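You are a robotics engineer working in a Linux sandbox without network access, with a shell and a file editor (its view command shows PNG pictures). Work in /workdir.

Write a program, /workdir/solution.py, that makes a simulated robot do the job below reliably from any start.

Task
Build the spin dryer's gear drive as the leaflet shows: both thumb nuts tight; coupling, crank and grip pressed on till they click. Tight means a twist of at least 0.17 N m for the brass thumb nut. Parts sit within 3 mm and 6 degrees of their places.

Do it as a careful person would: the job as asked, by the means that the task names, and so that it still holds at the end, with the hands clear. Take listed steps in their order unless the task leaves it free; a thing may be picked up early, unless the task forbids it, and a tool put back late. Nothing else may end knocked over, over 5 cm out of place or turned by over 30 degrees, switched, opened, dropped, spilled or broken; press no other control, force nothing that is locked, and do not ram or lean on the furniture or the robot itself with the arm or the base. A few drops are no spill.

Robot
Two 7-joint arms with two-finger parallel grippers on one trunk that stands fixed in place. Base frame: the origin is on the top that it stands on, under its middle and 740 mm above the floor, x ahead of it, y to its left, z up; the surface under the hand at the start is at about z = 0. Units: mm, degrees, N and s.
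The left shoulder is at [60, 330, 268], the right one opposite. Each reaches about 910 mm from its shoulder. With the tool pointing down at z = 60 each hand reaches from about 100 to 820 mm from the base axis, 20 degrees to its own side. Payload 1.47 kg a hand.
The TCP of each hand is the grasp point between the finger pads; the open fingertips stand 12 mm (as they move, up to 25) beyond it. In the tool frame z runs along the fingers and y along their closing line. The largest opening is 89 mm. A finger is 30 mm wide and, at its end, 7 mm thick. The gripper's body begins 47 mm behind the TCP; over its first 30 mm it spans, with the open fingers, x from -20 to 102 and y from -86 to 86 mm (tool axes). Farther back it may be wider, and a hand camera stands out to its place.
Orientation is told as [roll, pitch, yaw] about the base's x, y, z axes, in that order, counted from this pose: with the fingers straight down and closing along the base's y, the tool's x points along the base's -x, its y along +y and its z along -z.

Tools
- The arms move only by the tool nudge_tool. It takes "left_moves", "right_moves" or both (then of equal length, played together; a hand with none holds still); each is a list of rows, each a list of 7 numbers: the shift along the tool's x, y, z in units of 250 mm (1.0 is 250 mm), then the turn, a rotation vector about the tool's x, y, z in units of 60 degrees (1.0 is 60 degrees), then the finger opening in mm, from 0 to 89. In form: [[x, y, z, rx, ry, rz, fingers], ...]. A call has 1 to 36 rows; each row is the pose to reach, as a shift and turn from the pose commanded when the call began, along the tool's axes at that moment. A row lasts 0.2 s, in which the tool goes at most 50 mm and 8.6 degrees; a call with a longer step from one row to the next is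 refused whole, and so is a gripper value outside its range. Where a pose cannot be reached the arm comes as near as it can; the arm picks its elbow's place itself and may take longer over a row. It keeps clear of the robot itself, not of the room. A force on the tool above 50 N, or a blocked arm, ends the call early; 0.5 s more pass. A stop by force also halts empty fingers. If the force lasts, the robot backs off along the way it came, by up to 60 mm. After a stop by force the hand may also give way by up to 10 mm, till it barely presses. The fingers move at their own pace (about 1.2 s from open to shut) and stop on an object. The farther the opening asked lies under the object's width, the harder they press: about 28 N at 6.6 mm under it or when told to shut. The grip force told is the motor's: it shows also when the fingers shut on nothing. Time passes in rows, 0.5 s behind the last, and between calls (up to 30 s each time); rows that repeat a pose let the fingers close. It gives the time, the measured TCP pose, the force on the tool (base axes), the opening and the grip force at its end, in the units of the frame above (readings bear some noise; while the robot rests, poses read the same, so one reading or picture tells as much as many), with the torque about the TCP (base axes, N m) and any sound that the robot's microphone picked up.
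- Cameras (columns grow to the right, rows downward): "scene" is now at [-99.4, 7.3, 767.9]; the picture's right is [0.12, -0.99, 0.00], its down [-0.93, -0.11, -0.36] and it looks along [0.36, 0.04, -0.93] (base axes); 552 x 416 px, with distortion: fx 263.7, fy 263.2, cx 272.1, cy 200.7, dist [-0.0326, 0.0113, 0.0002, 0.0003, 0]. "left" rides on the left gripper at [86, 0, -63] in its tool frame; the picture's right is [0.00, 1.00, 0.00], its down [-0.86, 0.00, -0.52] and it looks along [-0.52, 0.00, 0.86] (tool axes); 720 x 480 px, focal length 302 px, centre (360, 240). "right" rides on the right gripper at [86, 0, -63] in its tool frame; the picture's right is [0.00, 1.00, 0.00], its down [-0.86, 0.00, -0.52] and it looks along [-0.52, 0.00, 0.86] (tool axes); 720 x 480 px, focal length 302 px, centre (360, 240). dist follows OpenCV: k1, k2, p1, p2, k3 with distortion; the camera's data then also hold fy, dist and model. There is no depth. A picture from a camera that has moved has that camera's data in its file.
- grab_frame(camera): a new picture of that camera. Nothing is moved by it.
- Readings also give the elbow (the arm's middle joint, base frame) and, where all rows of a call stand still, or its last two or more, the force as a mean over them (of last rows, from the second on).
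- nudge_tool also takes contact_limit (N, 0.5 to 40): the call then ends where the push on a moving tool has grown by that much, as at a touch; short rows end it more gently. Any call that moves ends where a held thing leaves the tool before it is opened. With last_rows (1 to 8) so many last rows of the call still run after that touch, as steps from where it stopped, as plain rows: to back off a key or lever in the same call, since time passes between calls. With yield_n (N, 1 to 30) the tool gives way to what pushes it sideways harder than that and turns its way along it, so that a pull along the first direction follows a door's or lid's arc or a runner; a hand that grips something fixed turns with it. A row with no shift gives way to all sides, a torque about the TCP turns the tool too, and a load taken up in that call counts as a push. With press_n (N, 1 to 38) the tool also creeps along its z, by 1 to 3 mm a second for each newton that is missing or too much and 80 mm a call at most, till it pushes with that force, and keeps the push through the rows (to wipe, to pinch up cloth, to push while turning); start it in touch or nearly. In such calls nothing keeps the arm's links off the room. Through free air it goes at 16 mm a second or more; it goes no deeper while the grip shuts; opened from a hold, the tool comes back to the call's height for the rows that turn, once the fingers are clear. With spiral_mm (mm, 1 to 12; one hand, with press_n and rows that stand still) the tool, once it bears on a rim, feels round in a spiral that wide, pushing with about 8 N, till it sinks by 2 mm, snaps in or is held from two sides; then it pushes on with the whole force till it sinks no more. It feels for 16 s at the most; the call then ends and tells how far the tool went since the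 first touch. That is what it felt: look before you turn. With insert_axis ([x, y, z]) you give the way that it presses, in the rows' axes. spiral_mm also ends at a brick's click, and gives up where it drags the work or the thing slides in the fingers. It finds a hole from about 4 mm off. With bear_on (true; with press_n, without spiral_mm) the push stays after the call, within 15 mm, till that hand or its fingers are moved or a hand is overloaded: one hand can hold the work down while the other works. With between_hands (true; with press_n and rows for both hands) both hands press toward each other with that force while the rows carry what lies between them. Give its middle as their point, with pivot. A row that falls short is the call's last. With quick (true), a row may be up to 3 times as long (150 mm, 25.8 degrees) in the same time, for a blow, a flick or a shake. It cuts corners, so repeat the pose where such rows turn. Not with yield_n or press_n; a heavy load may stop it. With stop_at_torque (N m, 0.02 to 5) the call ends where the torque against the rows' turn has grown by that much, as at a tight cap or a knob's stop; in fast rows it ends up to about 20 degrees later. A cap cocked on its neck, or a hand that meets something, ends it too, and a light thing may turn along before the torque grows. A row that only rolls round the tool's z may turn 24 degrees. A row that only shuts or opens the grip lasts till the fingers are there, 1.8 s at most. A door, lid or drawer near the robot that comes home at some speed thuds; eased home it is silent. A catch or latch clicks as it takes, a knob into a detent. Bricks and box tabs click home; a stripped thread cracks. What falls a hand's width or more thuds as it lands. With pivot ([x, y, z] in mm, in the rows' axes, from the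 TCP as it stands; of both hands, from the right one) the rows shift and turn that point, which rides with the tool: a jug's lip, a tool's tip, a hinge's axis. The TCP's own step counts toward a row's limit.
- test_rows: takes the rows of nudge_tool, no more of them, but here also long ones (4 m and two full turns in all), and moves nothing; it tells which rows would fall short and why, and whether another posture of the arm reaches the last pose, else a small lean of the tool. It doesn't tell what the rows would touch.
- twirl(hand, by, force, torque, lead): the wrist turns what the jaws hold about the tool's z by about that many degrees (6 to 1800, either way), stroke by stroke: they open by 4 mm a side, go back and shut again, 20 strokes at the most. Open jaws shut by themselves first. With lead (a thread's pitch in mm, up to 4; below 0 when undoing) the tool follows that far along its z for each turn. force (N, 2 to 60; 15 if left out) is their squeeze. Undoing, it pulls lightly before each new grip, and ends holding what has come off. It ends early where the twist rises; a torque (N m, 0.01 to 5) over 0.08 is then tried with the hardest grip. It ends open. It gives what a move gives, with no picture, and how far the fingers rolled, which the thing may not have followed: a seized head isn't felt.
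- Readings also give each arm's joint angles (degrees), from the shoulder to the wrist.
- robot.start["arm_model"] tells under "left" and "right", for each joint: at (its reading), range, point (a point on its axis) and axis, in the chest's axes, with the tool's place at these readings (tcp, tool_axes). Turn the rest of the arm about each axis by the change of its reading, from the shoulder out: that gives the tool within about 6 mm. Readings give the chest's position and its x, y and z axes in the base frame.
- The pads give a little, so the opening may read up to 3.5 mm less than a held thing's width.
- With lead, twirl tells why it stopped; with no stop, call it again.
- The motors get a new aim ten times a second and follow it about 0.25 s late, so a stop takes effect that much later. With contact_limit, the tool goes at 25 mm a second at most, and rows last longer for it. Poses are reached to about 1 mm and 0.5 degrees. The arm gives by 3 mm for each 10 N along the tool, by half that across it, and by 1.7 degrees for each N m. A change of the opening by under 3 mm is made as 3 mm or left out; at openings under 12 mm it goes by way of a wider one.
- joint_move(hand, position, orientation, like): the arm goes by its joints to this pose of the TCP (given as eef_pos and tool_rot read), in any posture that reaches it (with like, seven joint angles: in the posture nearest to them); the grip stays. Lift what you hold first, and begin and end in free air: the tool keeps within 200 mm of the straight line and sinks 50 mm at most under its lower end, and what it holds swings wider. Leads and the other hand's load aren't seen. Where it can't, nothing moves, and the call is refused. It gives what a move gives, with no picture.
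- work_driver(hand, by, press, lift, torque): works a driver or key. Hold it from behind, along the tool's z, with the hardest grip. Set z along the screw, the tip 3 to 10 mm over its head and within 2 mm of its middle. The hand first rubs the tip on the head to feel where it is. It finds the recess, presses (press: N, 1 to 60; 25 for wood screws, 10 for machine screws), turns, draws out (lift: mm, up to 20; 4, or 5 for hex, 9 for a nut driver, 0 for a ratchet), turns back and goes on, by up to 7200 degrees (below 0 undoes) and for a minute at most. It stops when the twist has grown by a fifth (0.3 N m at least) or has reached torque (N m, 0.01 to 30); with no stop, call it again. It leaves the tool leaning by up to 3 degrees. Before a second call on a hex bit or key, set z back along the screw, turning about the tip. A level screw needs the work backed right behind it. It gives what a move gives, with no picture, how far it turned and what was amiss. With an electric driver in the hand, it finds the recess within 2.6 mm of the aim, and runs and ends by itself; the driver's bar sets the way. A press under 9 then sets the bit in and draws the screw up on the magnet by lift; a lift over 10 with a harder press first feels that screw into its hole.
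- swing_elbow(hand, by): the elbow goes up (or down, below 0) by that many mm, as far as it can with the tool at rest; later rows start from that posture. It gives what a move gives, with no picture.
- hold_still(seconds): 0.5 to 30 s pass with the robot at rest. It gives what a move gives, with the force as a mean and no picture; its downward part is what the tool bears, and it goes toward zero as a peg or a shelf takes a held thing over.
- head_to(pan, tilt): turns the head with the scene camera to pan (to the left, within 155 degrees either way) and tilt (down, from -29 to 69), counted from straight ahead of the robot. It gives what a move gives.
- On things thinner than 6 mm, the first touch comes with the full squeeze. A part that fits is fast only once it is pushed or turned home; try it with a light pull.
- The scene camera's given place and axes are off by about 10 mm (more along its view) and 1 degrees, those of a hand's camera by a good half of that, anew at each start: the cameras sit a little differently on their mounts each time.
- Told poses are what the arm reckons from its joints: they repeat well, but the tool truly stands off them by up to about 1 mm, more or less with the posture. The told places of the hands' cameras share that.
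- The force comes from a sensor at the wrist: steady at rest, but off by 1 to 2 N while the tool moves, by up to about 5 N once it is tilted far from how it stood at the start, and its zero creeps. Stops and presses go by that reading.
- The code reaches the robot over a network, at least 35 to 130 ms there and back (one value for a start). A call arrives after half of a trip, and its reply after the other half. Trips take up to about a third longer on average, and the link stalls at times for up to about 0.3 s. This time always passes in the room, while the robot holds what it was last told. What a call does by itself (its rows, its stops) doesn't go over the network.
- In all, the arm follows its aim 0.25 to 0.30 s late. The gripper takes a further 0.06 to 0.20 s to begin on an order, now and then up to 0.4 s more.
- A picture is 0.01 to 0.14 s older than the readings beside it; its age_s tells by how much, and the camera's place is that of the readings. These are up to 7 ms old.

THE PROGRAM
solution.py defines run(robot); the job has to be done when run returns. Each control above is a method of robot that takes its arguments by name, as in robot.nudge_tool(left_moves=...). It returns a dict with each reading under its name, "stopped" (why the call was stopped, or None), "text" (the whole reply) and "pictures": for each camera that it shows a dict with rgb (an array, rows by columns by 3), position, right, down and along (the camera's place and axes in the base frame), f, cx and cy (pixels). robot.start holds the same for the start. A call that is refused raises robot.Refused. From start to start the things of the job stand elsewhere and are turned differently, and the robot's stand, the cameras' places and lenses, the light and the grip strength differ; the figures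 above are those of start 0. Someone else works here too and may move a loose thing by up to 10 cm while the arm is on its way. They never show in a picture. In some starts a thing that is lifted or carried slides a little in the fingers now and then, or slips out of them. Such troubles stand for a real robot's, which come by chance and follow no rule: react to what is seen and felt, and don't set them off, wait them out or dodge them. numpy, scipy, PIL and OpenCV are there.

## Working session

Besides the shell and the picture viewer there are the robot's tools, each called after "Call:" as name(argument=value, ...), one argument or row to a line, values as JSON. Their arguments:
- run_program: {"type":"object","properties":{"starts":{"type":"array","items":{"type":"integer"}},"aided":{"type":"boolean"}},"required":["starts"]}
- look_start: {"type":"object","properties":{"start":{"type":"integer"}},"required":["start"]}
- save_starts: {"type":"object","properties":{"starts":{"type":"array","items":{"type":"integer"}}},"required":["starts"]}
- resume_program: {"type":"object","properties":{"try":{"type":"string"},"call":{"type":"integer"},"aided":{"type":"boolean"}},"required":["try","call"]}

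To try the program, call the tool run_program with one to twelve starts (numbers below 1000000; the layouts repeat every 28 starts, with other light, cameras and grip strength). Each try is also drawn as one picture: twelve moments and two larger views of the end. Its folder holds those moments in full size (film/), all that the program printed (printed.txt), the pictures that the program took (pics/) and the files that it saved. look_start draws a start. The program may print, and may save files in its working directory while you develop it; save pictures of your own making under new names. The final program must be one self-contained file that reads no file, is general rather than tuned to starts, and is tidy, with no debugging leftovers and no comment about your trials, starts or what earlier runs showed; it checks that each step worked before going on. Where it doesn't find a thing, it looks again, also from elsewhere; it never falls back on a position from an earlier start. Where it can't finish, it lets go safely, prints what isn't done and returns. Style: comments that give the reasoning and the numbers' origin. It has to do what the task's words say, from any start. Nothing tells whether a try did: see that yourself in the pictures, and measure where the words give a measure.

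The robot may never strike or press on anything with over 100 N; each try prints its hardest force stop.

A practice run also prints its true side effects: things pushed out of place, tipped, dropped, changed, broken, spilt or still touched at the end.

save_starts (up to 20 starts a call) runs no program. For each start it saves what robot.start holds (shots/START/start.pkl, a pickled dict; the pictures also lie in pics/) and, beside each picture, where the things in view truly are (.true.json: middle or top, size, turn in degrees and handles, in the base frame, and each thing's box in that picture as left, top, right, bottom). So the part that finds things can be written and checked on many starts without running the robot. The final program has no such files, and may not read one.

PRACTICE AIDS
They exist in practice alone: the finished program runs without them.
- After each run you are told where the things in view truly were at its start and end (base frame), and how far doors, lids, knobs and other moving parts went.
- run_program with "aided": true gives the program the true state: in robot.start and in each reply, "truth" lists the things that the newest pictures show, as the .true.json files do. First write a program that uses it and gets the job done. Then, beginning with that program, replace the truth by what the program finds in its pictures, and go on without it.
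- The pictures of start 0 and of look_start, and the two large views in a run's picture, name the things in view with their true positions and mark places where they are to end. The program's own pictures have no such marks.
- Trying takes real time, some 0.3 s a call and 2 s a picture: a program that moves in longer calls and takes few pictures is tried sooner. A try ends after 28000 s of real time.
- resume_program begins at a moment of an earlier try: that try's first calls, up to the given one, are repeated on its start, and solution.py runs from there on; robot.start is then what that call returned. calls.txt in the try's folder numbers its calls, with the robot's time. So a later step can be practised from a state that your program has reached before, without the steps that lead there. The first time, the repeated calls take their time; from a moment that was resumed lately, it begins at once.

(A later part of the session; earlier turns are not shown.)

View /workdir/dev/v.png

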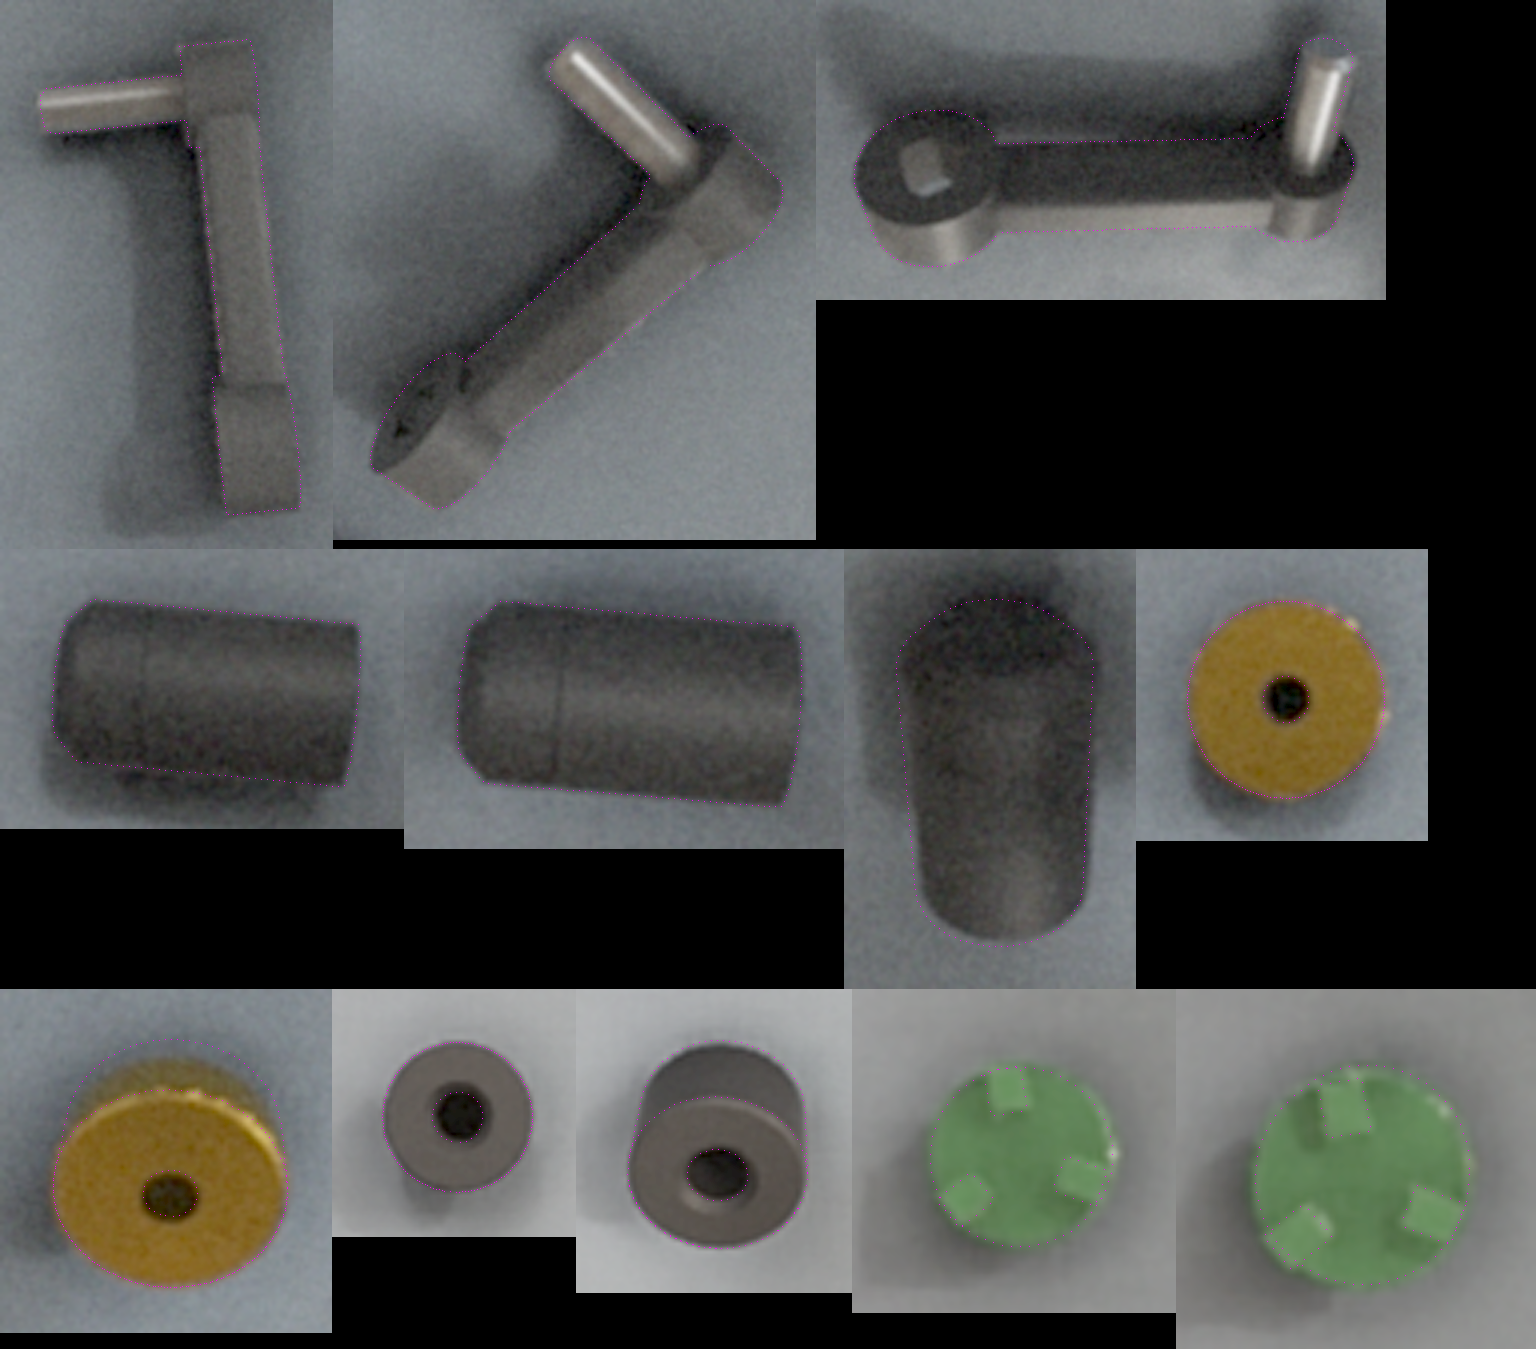

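```bash
cd /workdir; ls; ls dev runs; cat dev/lib0.py; cat dev/vis0.py
```

```text
dev
pics
runs
shots
solution.py
start0
dev:
cal0.pkl
cal1.pkl
crop.py
ex1.py
ex2.py
ex3.py
ex4.py
ex5.py
geo1.py
geo2.py
geo3.py
geo4.py
geo5.py
geo6.py
kin0.py
lib0.py
mont.py
mont0.png
mont1.png
mont2.png
v.png
v2.png
v3.png
vis0.py

runs:
002_start1
004_start0
005_start4
006_start0
007_start3
008_start10
008_start22
008_start3
008_start6
import numpy as np, pickle, math
from scipy.spatial.transform import Rotation as Rot
from PIL import Image
R0=np.diag([-1.,1,-1])
def rpy2R(r): return Rot.from_euler('xyz',r,degrees=True).as_matrix()@R0
def R2rpy(R): return Rot.from_matrix(R@R0).as_euler('xyz',degrees=True)
class Bot:
    def __init__(s,robot):
        s.r=robot; s.last=robot.start; s.n=0
    def pose(s,h): return np.array(s.last[h+'_eef_pos'],float), rpy2R(s.last[h+'_tool_rot'])
    def rows(s,h,p,R,g,step=45,ang=8):
        p0,Ra=s.pose(h)
        d=Ra.T@(np.array(p,float)-p0); rv=Rot.from_matrix(Ra.T@R).as_rotvec(degrees=True)
        n=max(1,int(math.ceil(max(np.linalg.norm(d)/step,np.linalg.norm(rv)/ang))))
        return [[*(d*k/n/250),*(rv*k/n/60),g] for k in range(1,n+1)]
    def go(s,h,p,R,g=89,step=45,ang=8,**kw):
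        rows=s.rows(h,p,R,g,step,ang)
        s.last=s.r.nudge_tool(**{h+'_moves':rows[:36]},**kw)
        q,Q=s.pose(h)
        print('go',h,np.round(p,1),np.round(R2rpy(R),1),'->',q,s.last[h+'_tool_rot'],s.last['stopped'],s.last[h+'_joint angles'],s.last['time_s'])
        return s.last
    def shot(s,cam,name):
        r=s.r.grab_frame(camera=cam)
        pic=r['pictures'][cam]
        pickle.dump(dict(pic=pic,last={k:v for k,v in s.last.items() if k not in('pictures','arm_model')},truth=r.get('truth')),open(name+'.pkl','wb'))
        Image.fromarray(pic['rgb']).save(name+'.png')
        return r
def Rz(a): return Rot.from_euler('z',a,degrees=True).as_matrix()
CAM=np.array([86.,0,-63]); ALONG=np.array([-0.5162,0,0.8565])
def look_pose(target,dist,yaw,pitch):
    R=rpy2R([0,pitch,yaw])
    c=np.array(target,float)-dist*(R@ALONG)
    return c-R@CAM,R
def _rz(a): c,s=np.cos(a),np.sin(a); return np.array([[c,-s,0],[s,c,0],[0,0,1.]])
def _ry(a): c,s=np.cos(a),np.sin(a); return np.array([[c,0,s],[0,1.,0],[-s,0,c]])
OFF=[(0,0,0),(0,0,0),(52.5,0,293),(0,0,0),(-77.5,0,342.5),(-76,0,97),(0,0,149.8)]
LO=np.array([-175,-116,-175,-3,-175,-95,-175.]);HI=np.array([175,118,175,181,175,178,175.])
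def fk(h,q):
    sg=1 if h=='right' else -1
    p=np.array([60,-330.*sg,268]);R=np.eye(3);P=[];A=[]
    for j,a in enumerate(np.radians(q)):
        P.append(p);A.append(R[:,1] if j%2 else sg*R[:,2])
        R=R@(_ry(a) if j%2 else _rz(sg*a)); p=p+R@np.array(OFF[j],float)
    return p,R@np.diag([-1.,-1,1]),np.array(P),np.array(A)
def ik(h,p,R):
    sg=1 if h=='right' else -1
    az=np.degrees(np.arctan2(p[1]+330*sg,p[0]-60)); yaw=np.degrees(np.arctan2(-R[1,0],-R[0,0]))
    q=np.array([sg*az,10,0,115,0,55,(sg*(az-yaw-180)+180)%360-180.])
    for it in range(200):
        t,T,P,A=fk(h,q)
        e=np.r_[(np.array(p)-t)/300,Rot.from_matrix(R@T.T).as_rotvec()]
        if np.abs(e).max()<1e-5: break
        J=np.vstack([np.cross(A,t-P).T/300,A.T]); W=np.diag([1,1,.02,1,1,1,1])
        d=np.degrees(W@J.T@np.linalg.solve(J@W@J.T+1e-4*np.eye(6),e)); d*=min(1,15/np.abs(d).max())
        q=np.clip(q+d,LO+3,HI-3)
    return q,np.abs(e).max()
def jm(b,h,p,R):
    q,e=ik(h,p,R); t0=b.last['time_s']; q0=np.array(b.last[h+'_joint angles'])
    try: b.last=b.r.joint_move(hand=h,position=[float(v) for v in p],orientation=[float(v) for v in R2rpy(R)],like=[float(v) for v in q])
    except b.r.Refused as x: print('REFUSED',p,q.round(),x); return False
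    print('jm',h,np.round(p),np.round(R2rpy(R)),'q',q.round(),'got',np.round(b.last[h+'_joint angles']),'e %.4f'%e,'dq %.0f dt %.1f'%(np.abs(q-q0).max(),b.last['time_s']-t0),(np.array(b.last[h+'_eef_pos'])-p).round(1),b.last['stopped'])
    return True
import numpy as np, cv2, pickle
from scipy.spatial.transform import Rotation as Rot
from PIL import Image
np.set_printoptions(precision=2,suppress=True,linewidth=170)
R0=np.diag([-1.,1,-1])
def rpy2R(r): return Rot.from_euler('xyz',r,degrees=True).as_matrix()@R0
def rot(v): return Rot.from_rotvec(np.radians(v)).as_matrix()
def Rz(a): return rot([0,0,a])
CAMP=np.array([86.,0,-63]); CAMR=np.array([[0,1,0],[-.8565,0,-.5162],[-.5162,0,.8565]]).T
class V:
    def __init__(s,f):
        d=pickle.load(open(f,'rb')) if isinstance(f,str) else f
        p=d['pic']; s.d=d; s.rgb=p['rgb']; s.img=cv2.GaussianBlur(p['rgb'].astype(np.float32),(0,0),0.6)
        s.R=np.array([p['right'],p['down'],p['along']]).T; s.c=np.array(p['position'],float); s.f=p['f']
    def cam(s,X,m=np.zeros(6)):
        # m: shift (mm) and turn (deg) in the told camera's axes
        return ((X-s.c)@s.R-m[:3])@rot(m[3:])
    def px(s,C): return C[:,:2]/C[:,2:]*s.f+[359.5,239.5]
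    def plane(s,uv,z,m=np.zeros(6)):
        d=np.c_[(np.atleast_2d(uv)-[359.5,239.5])/s.f,np.ones(len(np.atleast_2d(uv)))]@(s.R@rot(m[3:])).T; c=s.c+s.R@m[:3]
        return c+d*(z-c[2])/d[:,2:]
def ring(r,z,x=0,y=0,n=40,ph=0):
    a=np.arange(n)*2*np.pi/n+np.radians(ph); return np.c_[x+r*np.cos(a),y+r*np.sin(a),np.full(n,float(z))]
def lathe(prof,x=0,y=0,n=40,ph=0): return np.vstack([ring(r,z,x,y,n,ph) for r,z in prof])
def box(x0,x1,y0,y1,z0,z1): return np.array([[x,y,z] for x in(x0,x1) for y in (y0,y1) for z in (z0,z1)],float)
def samples(v,shapes,step=2.):
    # shapes: (kind, camera-frame verts); kind: solid / free (silhouette never hidden) / loop / line / mask
    out=[];hulls=[];o=0
    for kind,C in shapes:
        P=v.px(C)
        if kind in('solid','mask','free'):
            i=cv2.convexHull(P.astype(np.float32),returnPoints=False)[:,0]
        else: i=np.arange(len(C))
        hulls.append(P[i] if kind in('solid','mask') else None)
        j=np.roll(i,-1)
        if kind=='line': i,j=i[:-1],j[:-1]
        L=np.linalg.norm(P[j]-P[i],axis=1); cum=np.r_[0,np.cumsum(L)]
        t=np.arange(step/2,cum[-1],step) if kind!='mask' else np.zeros(0)
        k=np.searchsorted(cum,t)-1; a=(t-cum[k])/L[k]
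        T=(P[j]-P[i])[k]/L[k,None]
        out.append((i[k]+o,j[k]+o,a,np.c_[T[:,1],-T[:,0]],P[i[k]]+(P[j[k]]-P[i[k]])*a[:,None],kind)); o+=len(C)
    res=[]
    for n,(i,j,a,N,P,kind) in enumerate(out):
        ok=(P[:,0]>5)&(P[:,0]<714)&(P[:,1]>5)&(P[:,1]<474)
        for m,H in enumerate(hulls):
            if H is None or m==n or (kind!='solid' and shapes[m][0]!='mask'): continue
            E=np.roll(H,-1,0)-H; E/=np.linalg.norm(E,axis=1)[:,None]+1e-9
            D=(P[:,None,0]-H[None,:,0])*E[None,:,1]-(P[:,None,1]-H[None,:,1])*E[None,:,0]
            ok&=D.max(1)>(2.5 if shapes[m][0]=='mask' else 0.3)
        res.append((i[ok],j[ok],a[ok],N[ok],np.full(ok.sum(),n)))
    return [np.concatenate(x) for x in zip(*res)]
def edges(v,P,N,reach):
    t=np.arange(-reach-1,reach+1.01,.5); T=np.c_[-N[:,1],N[:,0]]
    prof=0
    for s in(-1,0,1):
        Q=(P[:,None]+s*T[:,None]+t[None,:,None]*N[:,None]).astype(np.float32)
        prof=prof+cv2.remap(v.img,Q[...,0],Q[...,1],cv2.INTER_LINEAR,borderMode=cv2.BORDER_REPLICATE)/3
    g=np.linalg.norm(prof[:,2:]-prof[:,:-2],axis=2); t=t[1:-1]
    pk=(g[:,1:-1]>=g[:,:-2])&(g[:,1:-1]>g[:,2:])
    k=np.argmax(pk*g[:,1:-1]*np.exp(-(t[1:-1]/reach)**2),axis=1)+1; r=np.arange(len(P))
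    a,b,c=g[r,k-1],g[r,k],g[r,k+1]
    off=t[k]+.25*(a-c)/np.minimum(a-2*b+c,-1e-6)
    return off,np.where(pk.any(1),np.clip(b/12,0,1),0)
def fit(views,fn,x0,sig,reaches=(6,4,3,2,2,1.5,1.5),verbose=False,active=None):
    x0=np.array(x0,float);x=x0.copy();sig=np.array(sig,float);free=np.nonzero(sig>0)[0]
    for reach in reaches:
        Js=[];rs=[];ws=[]
        for k,v in enumerate(views):
            sh=fn(x,k,v); i,j,a,N,_=samples(v,sh)
            def pr(sh):
                C=np.vstack([c for _,c in sh]); return v.px(C[i]+(C[j]-C[i])*a[:,None])
            P=pr(sh); off,w=edges(v,P,N,reach)
            J=np.zeros((len(P),len(free)))
            for n,f in enumerate(free):
                if active and f not in active(k): continue
                y=x.copy();y[f]+=1e-2; J[:,n]=((pr(fn(y,k,v))-P)*N).sum(1)/1e-2
            Js.append(J);rs.append(off);ws.append(w)
        J=np.vstack(Js).astype(np.float32 if active else float);del Js;r=np.concatenate(rs);w=np.concatenate(ws);d=np.zeros(len(free))
        for it in range(6):
            e=r-J@d; W=w/(1+(e/(reach/4))**2)**(1 if it<3 else 2)
            H=J.T@(J*W[:,None].astype(J.dtype))+np.diag(1/sig[free]**2)
            d=np.linalg.solve(H,J.T@(W*r)+(x0-x)[free]/sig[free]**2)
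        x[free]+=d
    if verbose: print('n',len(r),'med',np.median(np.abs(e)).round(3),'inl',(w*(np.abs(e)<.7)).mean().round(2))
    return x
def draw(v,shapes,scale=3,pad=12,gain=1.3):
    i,j,a,N,_=samples(v,shapes,1.5); C=np.vstack([c for _,c in shapes]); P=v.px(C[i]+(C[j]-C[i])*a[:,None])
    lo=np.maximum(P.min(0)-pad,0).astype(int);hi=np.minimum(P.max(0)+pad,[720,480]).astype(int)
    im=cv2.resize(v.rgb[lo[1]:hi[1],lo[0]:hi[0]],None,fx=scale,fy=scale,interpolation=cv2.INTER_CUBIC)
    im=(255*(im/255.)**(1/gain)).astype(np.uint8)
    for p in ((P-lo+.5)*scale-.5).round().astype(int): im[max(p[1],0):p[1]+1,max(p[0],0):p[0]+1]=(255,0,255)
    return im
def tile(ims,out,W=1600):
    rows=[[]];x=0
    for im in ims:
        if x+im.shape[1]>W and rows[-1]: rows.append([]);x=0
        rows[-1].append(im);x+=im.shape[1]
    W=max(sum(i.shape[1] for i in r) for r in rows)
    H=sum(max(i.shape[0] for i in r) for r in rows);o=np.zeros((H,W,3),np.uint8);y=0
    for r in rows:
        x=0
        for im in r: o[y:y+im.shape[0],x:x+im.shape[1]]=im;x+=im.shape[1]
        y+=max(i.shape[0] for i in r)
    Image.fromarray(o).save(out)
```

```bash
cd /workdir; cat dev/geo4.py; cat dev/geo6.py; cat shots/0/*.true.json 2>/dev/null | head -c 3000; ls shots/0 shots/0/pics
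```

```text
import sys,glob,os; sys.path.insert(0,'dev')
from vis0 import *
B=dict(L=103.5,W=38.9,T=10.,sx=69.6,sy=28.9,sr=3.55,sz=12.5,p0=-30,p1=6.3,p2=39.6,h0=39,h1=44,h2=35.5,pr=2.85,q=87.7,qr=7.9,qh=44,tr=2.95,th=62)
F=dict(tip=12.,bw=16,br=3,b0=2,b1=7,pw=15,pt=11,pr_=3,p_0=0,rw=8,rt=-3,r1=14,bk=-42)
def base(g):
    S=[('loop',np.array([[-g['L'],-g['W'],g['T']],[g['L'],-g['W'],g['T']],[g['L'],g['W'],g['T']],[-g['L'],g['W'],g['T']]]))]
    for a in(-1,1):
        for b in(-1,1): S.append(('solid',lathe([(g['sr'],g['T']),(g['sr'],g['sz']),(g['sr']*.6,g['sz']+.8)],a*g['sx'],b*g['sy'],24)))
    for k in '012': S.append(('solid',lathe([(g['pr'],g['T']+2),(g['pr'],g['h'+k]-1),(g['pr']-1,g['h'+k])],g['p'+k],0,24)))
    for s in(-1,1):
        S.append(('loop',ring(g['qr'],g['qh'],s*g['q'])))
        S.append(('solid',lathe([(g['qr'],g['T']),(g['qr'],g['qh'])],s*g['q'])))
        S.append(('free',lathe([(g['tr'],g['qh']),(g['tr'],g['th']-1),(g['tr']-1,g['th'])],s*g['q'],0,24)))
    return S
def ext(w): return np.sqrt(55**2-(35.465-(88.8-w)/2)**2)-42.04
def slab(hw,r,y0,y1,z0,z1):
    a=np.radians([0,30,60,90]); c=np.c_[hw-r+r*np.cos(a),z1-r+r*np.sin(a)]; c=np.vstack([c,[hw,z0]]); c=np.vstack([c,c*[-1,1]])
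    return np.array([[x,y,z] for x,z in c for y in(y0,y1)])
def fingers(g,w):
    S=[]
    for s in(1,-1):
        for X in(slab(g['bw'],g['br'],g['b0'],g['b1'],g['bk'],g['tip']),slab(g['pw'],g['pr_'],g['p_0'],g['b0'],g['bk'],g['pt']),box(-g['rw'],g['rw'],g['b0'],g['r1'],g['bk'],g['rt'])):
            S.append(('solid',(X+[0,w/2,ext(w)])*[1,s,1]))
        S.append(('mask',(box(-18,18,-3,34,-65,-27)+[0,w/2,ext(w)])*[1,s,1]))
    return S
def tool2cam(X,m): return ((X-CAMP)@CAMR-m[:3])@rot(m[3:])
def findbase(v):
    xs=np.arange(100,450,1.5);ys=np.arange(-200,200,1.5)
    X=np.stack(np.broadcast_arrays(xs[None,:],ys[:,None],10.),-1); P=v.px(v.cam(X.reshape(-1,3))).reshape(*X.shape[:2],2).astype('f4')
    im=cv2.remap(v.img,P[...,0],P[...,1],1)+5; b=np.log(im[...,2]/im[...,0]); b=np.clip(b-np.median(b),0,.5)
    u=np.mgrid[-80:81,-80:81][::-1]*1.5; best=(-9,)
    for yaw in range(-150,-20,2):
        c,s=np.cos(np.radians(yaw)),np.sin(np.radians(yaw)); d=np.maximum(abs(c*u[0]+s*u[1])-103,abs(-s*u[0]+c*u[1])-39)
        k=((d<0)&(d>-10))*1.-((d>0)&(d<10)); r=cv2.filter2D(b,-1,k); i,j=np.unravel_index(r.argmax(),r.shape)
        if r.max()>best[0]: best=(r.max(),xs[j],ys[i],yaw)
    return np.array(best[1:])
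if __name__=='__main__':
    D={}
    for s in(3,10,6,22):
        for h in('left','right'):
            vs=[V(f'runs/008_start{s}/{h}{k}.pkl') for k in range(12) if os.path.exists(f'runs/008_start{s}/{h}{k}.pkl')]
            for v in vs: v.w=v.d['last'][h+'_grip_width']
            p=findbase(vs[3])
            def fn(x,k,v): return [(kd,v.cam(X@Rz(x[8]).T+[x[6],x[7],x[9]],x[:6])) for kd,X in base(B)]+[('mask',tool2cam(X,x[:6])) for kd,X in fingers(F,v.w)]
            ff=lambda x,k,v:[(kd,tool2cam(X,x)) for kd,X in fingers(F,v.w)]
            m=fit(vs[:4],ff,np.zeros(6),[5,5,5,.1,.1,.1],reaches=(25,20,15,10,6,4))
            x=fit(vs[:4],fn,np.r_[m,findbase(vs[0])*0+p,0],[2,2,2,.5,.5,.5,10,10,3,.01],reaches=(14,12,10,8,6,4,3))
            x=fit(vs,fn,x,[5,5,5,1,1,1,10,10,3,2],reaches=(6,4,3,2,1.5),verbose=True)
            print(s,h,m[:3],x); D[s,h]=x
    pickle.dump(D,open('dev/cal0.pkl','wb'))
    tile([draw(vs[k],ff(x[:6],k,vs[k]),3) for k in (0,2,6)],'dev/v.png')
import sys; sys.path.insert(0,'dev')
from geo4 import *
_,B2,F2=pickle.load(open('dev/cal1.pkl','rb'))
r='runs/005_start4/'
def mount(files):
    vs=[V(r+f+'.pkl') for f in files]
    return fit(vs,lambda x,k,v:[(kd,tool2cam(X,x)) for kd,X in fingers(F2,88.8)],np.zeros(6),[5,5,5,.5,.5,.5],reaches=(30,25,20,15,10,6,4,3,2,1.5),verbose=True)
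mL=mount(['cou0','spa0','yel0']);mR=mount(['cra0','gri0','nut0']);print(mL,mR)
def measure(name,files,G,model,pose,m,R=lambda g:np.eye(3),fixed=(),scale=4,show=None):
    vs=[V(r+f+'.pkl') for f in files]; K=list(G)
    def fn(x,k,v):
        g=dict(zip(K,x[3:])); o=x[3+len(K)+3*k:][:3]
        return [(kd,v.cam(X@(Rz(x[2])@R(g)).T+[x[0],x[1],g.get('H',0)]+o,m)) for kd,X in model(g)]
    x0=np.r_[pose,list(G.values()),np.zeros(3*len(vs))]
    sig=np.r_[3,3,5,np.zeros(len(K)),np.full(3*len(vs),.05)]
    x=fit(vs,fn,x0,sig,reaches=(8,6,4,3,2)); sig[3:3+len(K)]=[0 if k in fixed else 1 for k in K]
    x=fit(vs,fn,x,sig,reaches=(4,3,3,2,2,1.5,1.5),verbose=True)
    print(name,x[:3],{k:round(float(v),2) for k,v in zip(K,x[3:])})
    return [draw(vs[k],fn(x,k,vs[k]),scale,gain=1.7) for k in (show or range(len(vs)))]
def crank(g):
    return [('solid',lathe([(g['r0'],0),(g['r0'],g['h0'])])),('solid',lathe([(g['r1'],0),(g['r1'],g['h1'])],g['d'])),('solid',box(5,g['d'],-g['w'],g['w'],g['a0'],g['a1'])),
       ('solid',lathe([(g['rp'],g['h1']),(g['rp'],g['hp']-1),(g['rp']-1,g['hp'])],g['d']))]
Rc=lambda g:rot([0,g['t'],0])@rot([-90,0,0])
a=measure('crank',[f'cra{k}' for k in range(5)],dict(r0=12.5,h0=12,r1=9,h1=12,d=60,w=7,a0=2,a1=11,rp=4,hp=38,H=12.5,t=3.3),crank,[232,238,187],mR,R=Rc,scale=3,show=(0,2,3))
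def grip(g): return [('solid',lathe([(g['r'],0),(g['r'],g['z1']),(g['r2'],g['z2'])]))]
b=measure('grip',['gri0','gri1','gri2'],dict(r=11,z1=35,r2=8,z2=38,H=11),grip,[88.5,-93,175],mR,R=lambda g:rot([-90,0,0]))
def nut(g): return [('solid',lathe([(g['r'],0),(g['r'],g['h'])])),('loop',ring(g['r'],g['h'])),('loop',ring(g['rh'],g['h']))]
c=measure('nut',['nut0','nut1'],dict(r=12.2,h=13,rh=3),nut,[238,120,0],mR)
d=measure('spacer',['spa0','spa1'],dict(r=9,h=13,rh=3.7),nut,[290,500,0],mL)
def cou(g):
    S=[('solid',lathe([(g['r'],0),(g['r'],g['h'])]))]
    for k in range(3):
        S.append(('loop',np.array([[g['i'],-g['w'],16],[g['o'],-g['w'],16],[g['o'],g['w'],16],[g['i'],g['w'],16]])@Rz(120*k+g['ph']).T))
    return S
e=measure('coupling',['cou0','cou1'],dict(r=11,h=11,i=5,o=10,w=2,ph=0),cou,[389,166,68],mL,scale=6)
tile(a+b+c+d+e,'dev/v.png')
vs=[V(f'runs/007_start3/{n}.pkl') for n in('post0','post1')]; m=np.array([.96,1.28,1.74,.8,-.36,.25])
def tri(a,b):
    A=[];y=[]
    for v,p in zip(vs,(a,b)):
        c=v.c+v.R@m[:3]; d=v.R@rot(m[3:])@np.r_[(np.array([719-p[0],479-p[1]])-[359.5,239.5])/v.f,1]; d/=np.linalg.norm(d); P=np.eye(3)-np.outer(d,d);A.append(P);y.append(P@c)
    return np.linalg.lstsq(np.vstack(A),np.concatenate(y),rcond=None)[0]
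print('plate front',tri((437,256),(333,320)),'back',tri((371,233),(209,312)),'rod foot',tri((404,240),(275,311)),'grey top',tri((405,280),(282,358)))
v=vs[1]
for p in((232,150),(222,150),(244,150),(245,375),(319,378)): 
    c=v.c; d=v.R@rot(m[3:])@np.r_[(np.array([719-p[0],479-p[1]])-[359.5,239.5])/v.f,1]; print(p,c-d*c[1]/d[1])
shots/0:
pics
start.pkl

shots/0/pics:
000_left.json
000_left.png
000_left.true.json
000_right.json
000_right.png
000_right.true.json
000_scene.json
000_scene.png
000_scene.true.json
```

View /workdir/start0/pics/000_scene.png

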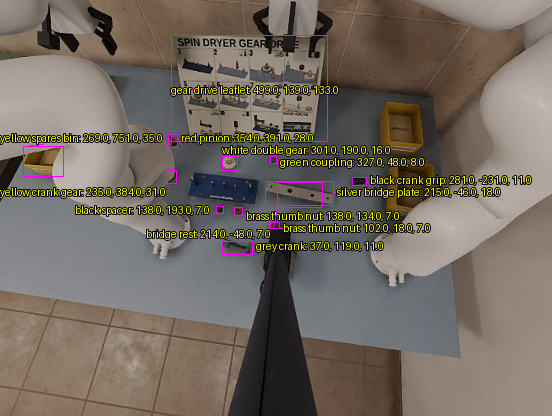

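```bash
cd /workdir; python -c "
import json
t=json.load(open('shots/0/pics/000_scene.true.json'))
print(type(t)); 
for x in (t if isinstance(t,list) else t.items()): print(x)
"; ls runs/004_start0 runs/005_start4 runs/002_start1 runs/006_start0| tr '\n' ' '; cat dev/ex5.py
```

```text
<class 'dict'>
('time_s', 0.0)
('things', [{'name': 'red pinion', 'centre': [354.0, 391.0, 28.0], 'size': [21.0, 21.0, 56.0], 'yaw': 146.0, 'tilt': 0, 'foot_top_z': [0.0, 56.0], 'box': [168, 134, 177, 147]}, {'name': 'white double gear', 'centre': [301.0, 190.0, 16.0], 'size': [51.0, 51.0, 32.0], 'yaw': 124.0, 'tilt': 0, 'foot_top_z': [0.0, 32.0], 'box': [222, 156, 237, 170]}, {'name': 'black spacer', 'centre': [138.0, 193.0, 7.0], 'size': [18.0, 18.0, 13.0], 'yaw': 121.0, 'tilt': 0, 'foot_top_z': [0.0, 13.0], 'box': [216, 206, 223, 213]}, {'name': 'yellow crank gear', 'centre': [235.0, 384.0, 31.0], 'size': [57.0, 57.0, 62.0], 'yaw': 52.0, 'tilt': 0, 'foot_top_z': [0.0, 62.0], 'box': [167, 170, 176, 183]}, {'name': 'silver bridge plate', 'centre': [215.0, -46.0, 18.0], 'size': [206.0, 32.0, 7.0], 'yaw': -96.0, 'tilt': 0, 'foot_top_z': [14.0, 21.0], 'box': [265, 181, 333, 205]}, {'name': 'brass thumb nut', 'centre': [138.0, 134.0, 7.0], 'size': [25.0, 24.0, 13.0], 'yaw': -155.0, 'tilt': 0, 'foot_top_z': [0.0, 13.0], 'box': [234, 207, 242, 215]}, {'name': 'brass thumb nut', 'centre': [102.0, 18.0, 7.0], 'size': [25.0, 24.0, 13.0], 'yaw': 108.0, 'tilt': 0, 'foot_top_z': [0.0, 13.0], 'box': [270, 222, 279, 228]}, {'name': 'green coupling', 'centre': [327.0, 48.0, 8.0], 'size': [22.0, 22.0, 16.0], 'yaw': -68.0, 'tilt': 0, 'foot_top_z': [0.0, 16.0], 'box': [270, 156, 276, 163]}, {'name': 'grey crank', 'centre': [37.0, 119.0, 11.0], 'size': [82.0, 25.0, 38.0], 'yaw': 80.0, 'tilt': 90, 'foot_top_z':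 [-4.0, 26.0], 'box': [222, 241, 252, 254]}, {'name': 'black crank grip', 'centre': [281.0, -231.0, 11.0], 'size': [22.0, 22.0, 38.0], 'yaw': -77.0, 'tilt': 90, 'foot_top_z': [0.0, 22.0], 'box': [352, 177, 366, 185]}, {'name': 'gear drive leaflet', 'centre': [499.0, 139.0, 133.0], 'size': [420.0, 193.0, 265.0], 'yaw': -85.0, 'tilt': 0, 'foot_top_z': [0.0, 265.0], 'box': [171, 35, 327, 141]}, {'name': 'yellow spares bin', 'centre': [489.0, 737.0, 35.0], 'size': [110.0, 160.0, 70.0], 'yaw': -93.0, 'tilt': 0, 'foot_top_z': [0.0, 70.0]}, {'name': 'bridge rest', 'centre': [214.0, -48.0, 7.0], 'size': [135.0, 50.0, 14.0], 'yaw': -96.0, 'tilt': 0, 'foot_top_z': [0.0, 14.0], 'box': [277, 182, 322, 207]}, {'name': 'yellow spares bin', 'centre': [269.0, 751.0, 35.0], 'size': [110.0, 160.0, 70.0], 'yaw': -88.0, 'tilt': 0, 'foot_top_z': [0.0, 70.0], 'box': [23, 146, 63, 176]}])
runs/002_start1: pics  runs/004_start0: base0.pkl base0.png calls.txt film film.png leaf0.pkl leaf0.png leaf1.pkl leaf1.png leaf2.pkl leaf2.png leaf3.pkl leaf3.png leaf4.pkl leaf4.png leaf5.pkl leaf5.png pics printed.txt solution.py  runs/005_start4: bri0.pkl bri0.png bri1.pkl bri1.png calls.txt cou0.pkl cou0.png cou1.pkl cou1.png cou2.pkl cou2.png cou3.pkl cou3.png cra0.pkl cra0.png cra1.pkl cra1.png cra2.pkl cra2.png cra3.pkl cra3.png cra4.pkl cra4.png film film.png gri0.pkl gri0.png gri1.pkl gri1.png gri2.pkl gri2.png nut0.pkl nut0.png nut1.pkl nut1.png pics pin0.pkl pin0.png pin1.pkl pin1.png pin2.pkl pin2.png pin3.pkl pin3.png printed.txt solution.py spa0.pkl spa0.png spa1.pkl spa1.png whi0.pkl whi0.png whi1.pkl whi1.png yel0.pkl yel0.png yel1.pkl yel1.png yel2.pkl yel2.png yel3.pkl yel3.png  runs/006_start0: calls.txt film film.png pics printed.txt solution.py w0.pkl w0.png w10.pkl w10.png w20.pkl w20.png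 w30.pkl w30.png w40.pkl w40.png w50.pkl w50.png w70.pkl w70.png w89.pkl w89.png def run(robot):
    b=Bot(robot)
    y=robot.start['left_eef_pos'][1]
    c={-27:(232,40),144:(236,-5),10:(300,-50),-39:(250,-10)}[round(y)]
    park={'left':([330,430,300],180),'right':([330,-400,300],180)}
    for h in('left','right'): jm(b,h,park[h][0],rpy2R([0,0,180]))
    for h,sg in(('right',1),('left',-1)):
        az=np.degrees(np.arctan2(c[1]+330*sg,c[0]-60))
        jm(b,h,[c[0],c[1],260],rpy2R([0,0,az+180]))
        k=0
        def snap(w):
            nonlocal k
            b.last=robot.nudge_tool(**{h+'_moves':[[0,0,0,0,0,0,w]]}); b.shot(h,f'{h}{k}');k+=1
        for z,ws in((170,(89,50,0,89)),(100,(70,89,30,15))):
            jm(b,h,[c[0],c[1],z],rpy2R([0,0,az+180-135]))
            for i,w in enumerate(ws):
                if i: b.last=robot.nudge_tool(**{h+'_moves':[[0,0,0,0,0,-22.5*n/60,b.last[h+'_grip_width']] for n in (1,2,3,4)]})
                snap(w)
        for dy,pitch in((180,31),(180,-30),(90,31),(270,31)):
            p,R=look_pose([c[0],c[1],20],200,az+dy,pitch)
            if jm(b,h,p,R): snap(89)
        jm(b,h,[c[0],c[1],260],rpy2R([0,0,az+180]))
        jm(b,h,park[h][0],rpy2R([0,0,180]))
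```

View /workdir/runs/004_start0/leaf1.png

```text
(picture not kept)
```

View /workdir/runs/008_start3/right4.png

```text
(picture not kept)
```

```bash
cd /workdir; cat > dev/truth.py <<'E'
import json,glob
def truth(s):
    T=[]
    for c in('scene','left','right'):
        for t in json.load(open(f'/workdir/shots/{s}/pics/000_{c}.true.json'))['things']:
            if not any(u['name']==t['name'] and u['centre']==t['centre'] for u in T): T.append(t)
    return T
SH={'red pinion':'pin','white double gear':'whi','black spacer':'spa','yellow crank gear':'yel','silver bridge plate':'bri','brass thumb nut':'nut','green coupling':'cou','grey crank':'cra','black crank grip':'gri','gear drive leaflet':'LEAF'}
if __name__=='__main__':
    for s in range(28):
        print(s,' '.join(f"{SH[t['name']]}({t['centre'][0]:.0f},{t['centre'][1]:.0f}"+(f",{t['yaw']:.0f})" if SH[t['name']] in('bri','cra','gri','LEAF') else ')') for t in sorted(truth(s),key=lambda t:list(SH).index(t['name']) if t['name'] in SH else 99) if t['name'] in SH))
E
python dev/truth.py
```

```text
0 pin(354,391) whi(301,190) spa(138,193) yel(235,384) bri(215,-46,-96) nut(138,134) nut(102,18) cou(327,48) cra(37,119,80) gri(281,-231,-77) LEAF(499,139,-85)
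1 pin(210,21) whi(392,-36) spa(493,-64) yel(209,-224) bri(458,-390,-115) nut(223,-70) nut(402,-582) cou(308,-539) cra(223,-392,142) gri(245,-672,-25) LEAF(646,-358,-86)
2 whi(398,-92) spa(399,-8) yel(235,43) bri(289,-434,-93) nut(360,-279) nut(332,-189) cou(211,-325) cra(96,-83,-78) gri(170,-147,3) LEAF(576,-123,-96)
3 pin(104,-87) whi(179,375) spa(170,32) yel(173,263) bri(310,-170,-73) nut(347,98) nut(245,-263) cou(116,6) cra(187,-111,-50) gri(314,-323,-93) LEAF(550,77,-76)
4 pin(446,369) whi(231,366) spa(290,500) yel(400,487) bri(463,-4,-60) nut(238,120) nut(214,-64) cou(389,166) cra(206,218,7) gri(87,-112,-95) LEAF(640,313,-87)
5 pin(438,-415) whi(300,-89) spa(146,-248) yel(150,-18) bri(354,-552,-95) nut(440,-124) nut(259,-549) cou(257,-440) cra(277,-191,1) gri(389,-366,173)
6 pin(395,-112) whi(28,-88) spa(77,112) yel(274,232) bri(352,-272,-98) nut(236,-315) nut(489,-273) cou(206,-76) cra(386,-3,-166) gri(142,-230,-10) LEAF(561,28,-71)
7 pin(453,-376) whi(187,-297) spa(256,-160) yel(332,-124) bri(352,-523,-81) nut(440,-297) nut(227,-487) cou(387,-653) cra(217,-414,173) gri(128,-476,50)
8 pin(315,-53) whi(163,-172) spa(259,-133) yel(209,-9) bri(425,-512,-79) nut(438,-217) nut(220,-275) cou(504,-490) cra(209,-444,45) gri(259,-337,123) LEAF(645,-299,-84)
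9 pin(262,-372) whi(154,-92) spa(399,-270) yel(321,-51) bri(345,-508,-83) nut(218,-322) nut(251,-552) cou(370,-656) cra(188,-406,-138) gri(398,-346,108) LEAF(599,-296,-74)
10 pin(210,269) whi(345,128) spa(218,-164) yel(202,201) bri(252,-290,-96) nut(391,-108) nut(138,116) cou(164,-370) cra(59,-114,-26) gri(152,60,-115) LEAF(545,-105,-104)
11 pin(382,-377) whi(175,-173) spa(273,-127) yel(334,-28) bri(316,-519,-87) nut(384,-218) nut(190,-393) cou(205,-546) cra(30,-546,47) gri(417,-299,-118) LEAF(590,-194,-95)
12 pin(225,-163) whi(337,-106) spa(408,-216) yel(212,-26) bri(356,-493,-88) nut(421,-267) cou(388,-351) cra(206,-544,-48) gri(152,-190,122) LEAF(585,-284,-99)
13 pin(250,-37) whi(161,-28) spa(202,-117) yel(187,-208) bri(339,-507,-112) nut(32,-461) nut(212,-461) cou(207,-298) cra(472,-517,-177) gri(142,-394,-167) LEAF(586,-150,-83)
14 pin(367,-220) whi(232,-25) spa(332,-389) yel(367,-65) bri(397,-538,-100) nut(155,-505) nut(419,-275) cou(173,-254) cra(243,-496,31) gri(184,-598,-99) LEAF(589,-147,-89)
15 pin(60,-65) whi(155,-41) spa(185,128) yel(237,48) bri(308,-445,-94) nut(333,-267) nut(222,-345) cou(151,-133) cra(37,-147,-117) gri(335,-165,-149) LEAF(513,-247,-99)
16 pin(73,73) whi(194,154) spa(87,209) yel(312,4) bri(446,-253,-28) nut(297,-369) nut(361,-311) cou(384,-71) cra(219,-221,-129) gri(224,-322,45) LEAF(497,56,-46)
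17 pin(357,-116) whi(177,-151) spa(212,-335) yel(273,-136) bri(330,-507,-64) nut(390,-350) nut(202,-567) cou(165,-335) cra(295,-689,-88) gri(107,-524,-3)
18 pin(444,-92) whi(411,-214) spa(393,-125) yel(243,-25) bri(333,-438,-115) nut(119,-155) nut(325,-164) cou(189,-448) cra(142,-234,90) gri(194,-348,-176) LEAF(576,-244,-97)
19 pin(236,-111) whi(40,128) spa(108,-135) yel(89,36) bri(355,-153,-40) nut(497,-208) nut(345,98) cou(270,-216) cra(74,-215,114) gri(439,-73,122) LEAF(483,182,-65)
20 pin(381,110) whi(175,162) spa(165,84) yel(114,1) bri(221,-305,-96) nut(58,-239) nut(67,126) cou(346,39) cra(145,-203,-3) gri(-58,-84,-31) LEAF(514,-47,-94)
21 pin(76,-76) whi(416,-217) spa(472,-304) yel(203,-372) bri(378,-537,-103) nut(317,-155) nut(284,-699) cou(212,-624) cra(271,-521,85) gri(509,-538,-72) LEAF(621,-244,-87)
22 pin(111,-60) whi(-44,177) spa(264,-152) yel(124,128) bri(394,-169,-76) nut(297,98) nut(321,-360) cou(227,-229) cra(178,-164,7) gri(350,-1,-121) LEAF(544,90,-38)
23 pin(141,178) whi(327,355) spa(369,127) yel(528,215) bri(262,-210,-76) nut(360,64) nut(211,-50) cou(149,101) cra(103,27,-76) gri(183,-141,-113) LEAF(538,-73,-98)
24 pin(118,183) whi(113,71) spa(335,-170) yel(271,129) bri(255,-354,-129) nut(349,69) nut(368,-60) cou(320,-125) cra(48,-197,-95) gri(123,0,-176) LEAF(519,-137,-104)
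25 pin(136,165) whi(221,316) spa(147,17) yel(394,305) bri(290,-165,-94) nut(324,57) nut(211,233) cou(381,-236) cra(195,-318,98) gri(207,-103,116) LEAF(547,146,-93)
26 pin(103,-165) whi(329,-14) spa(541,-255) yel(225,-171) bri(330,-443,-78) nut(460,-371) nut(454,-439) cou(531,-510) gri(253,-361,120) LEAF(671,-143,-83)
27 pin(209,-347) whi(559,-95) spa(354,-95) yel(396,-393) bri(334,-648,-101) nut(187,-602) nut(368,-196) cou(353,-501) cra(272,-505,119) gri(94,-734,-81) LEAF(588,-391,-94)
```

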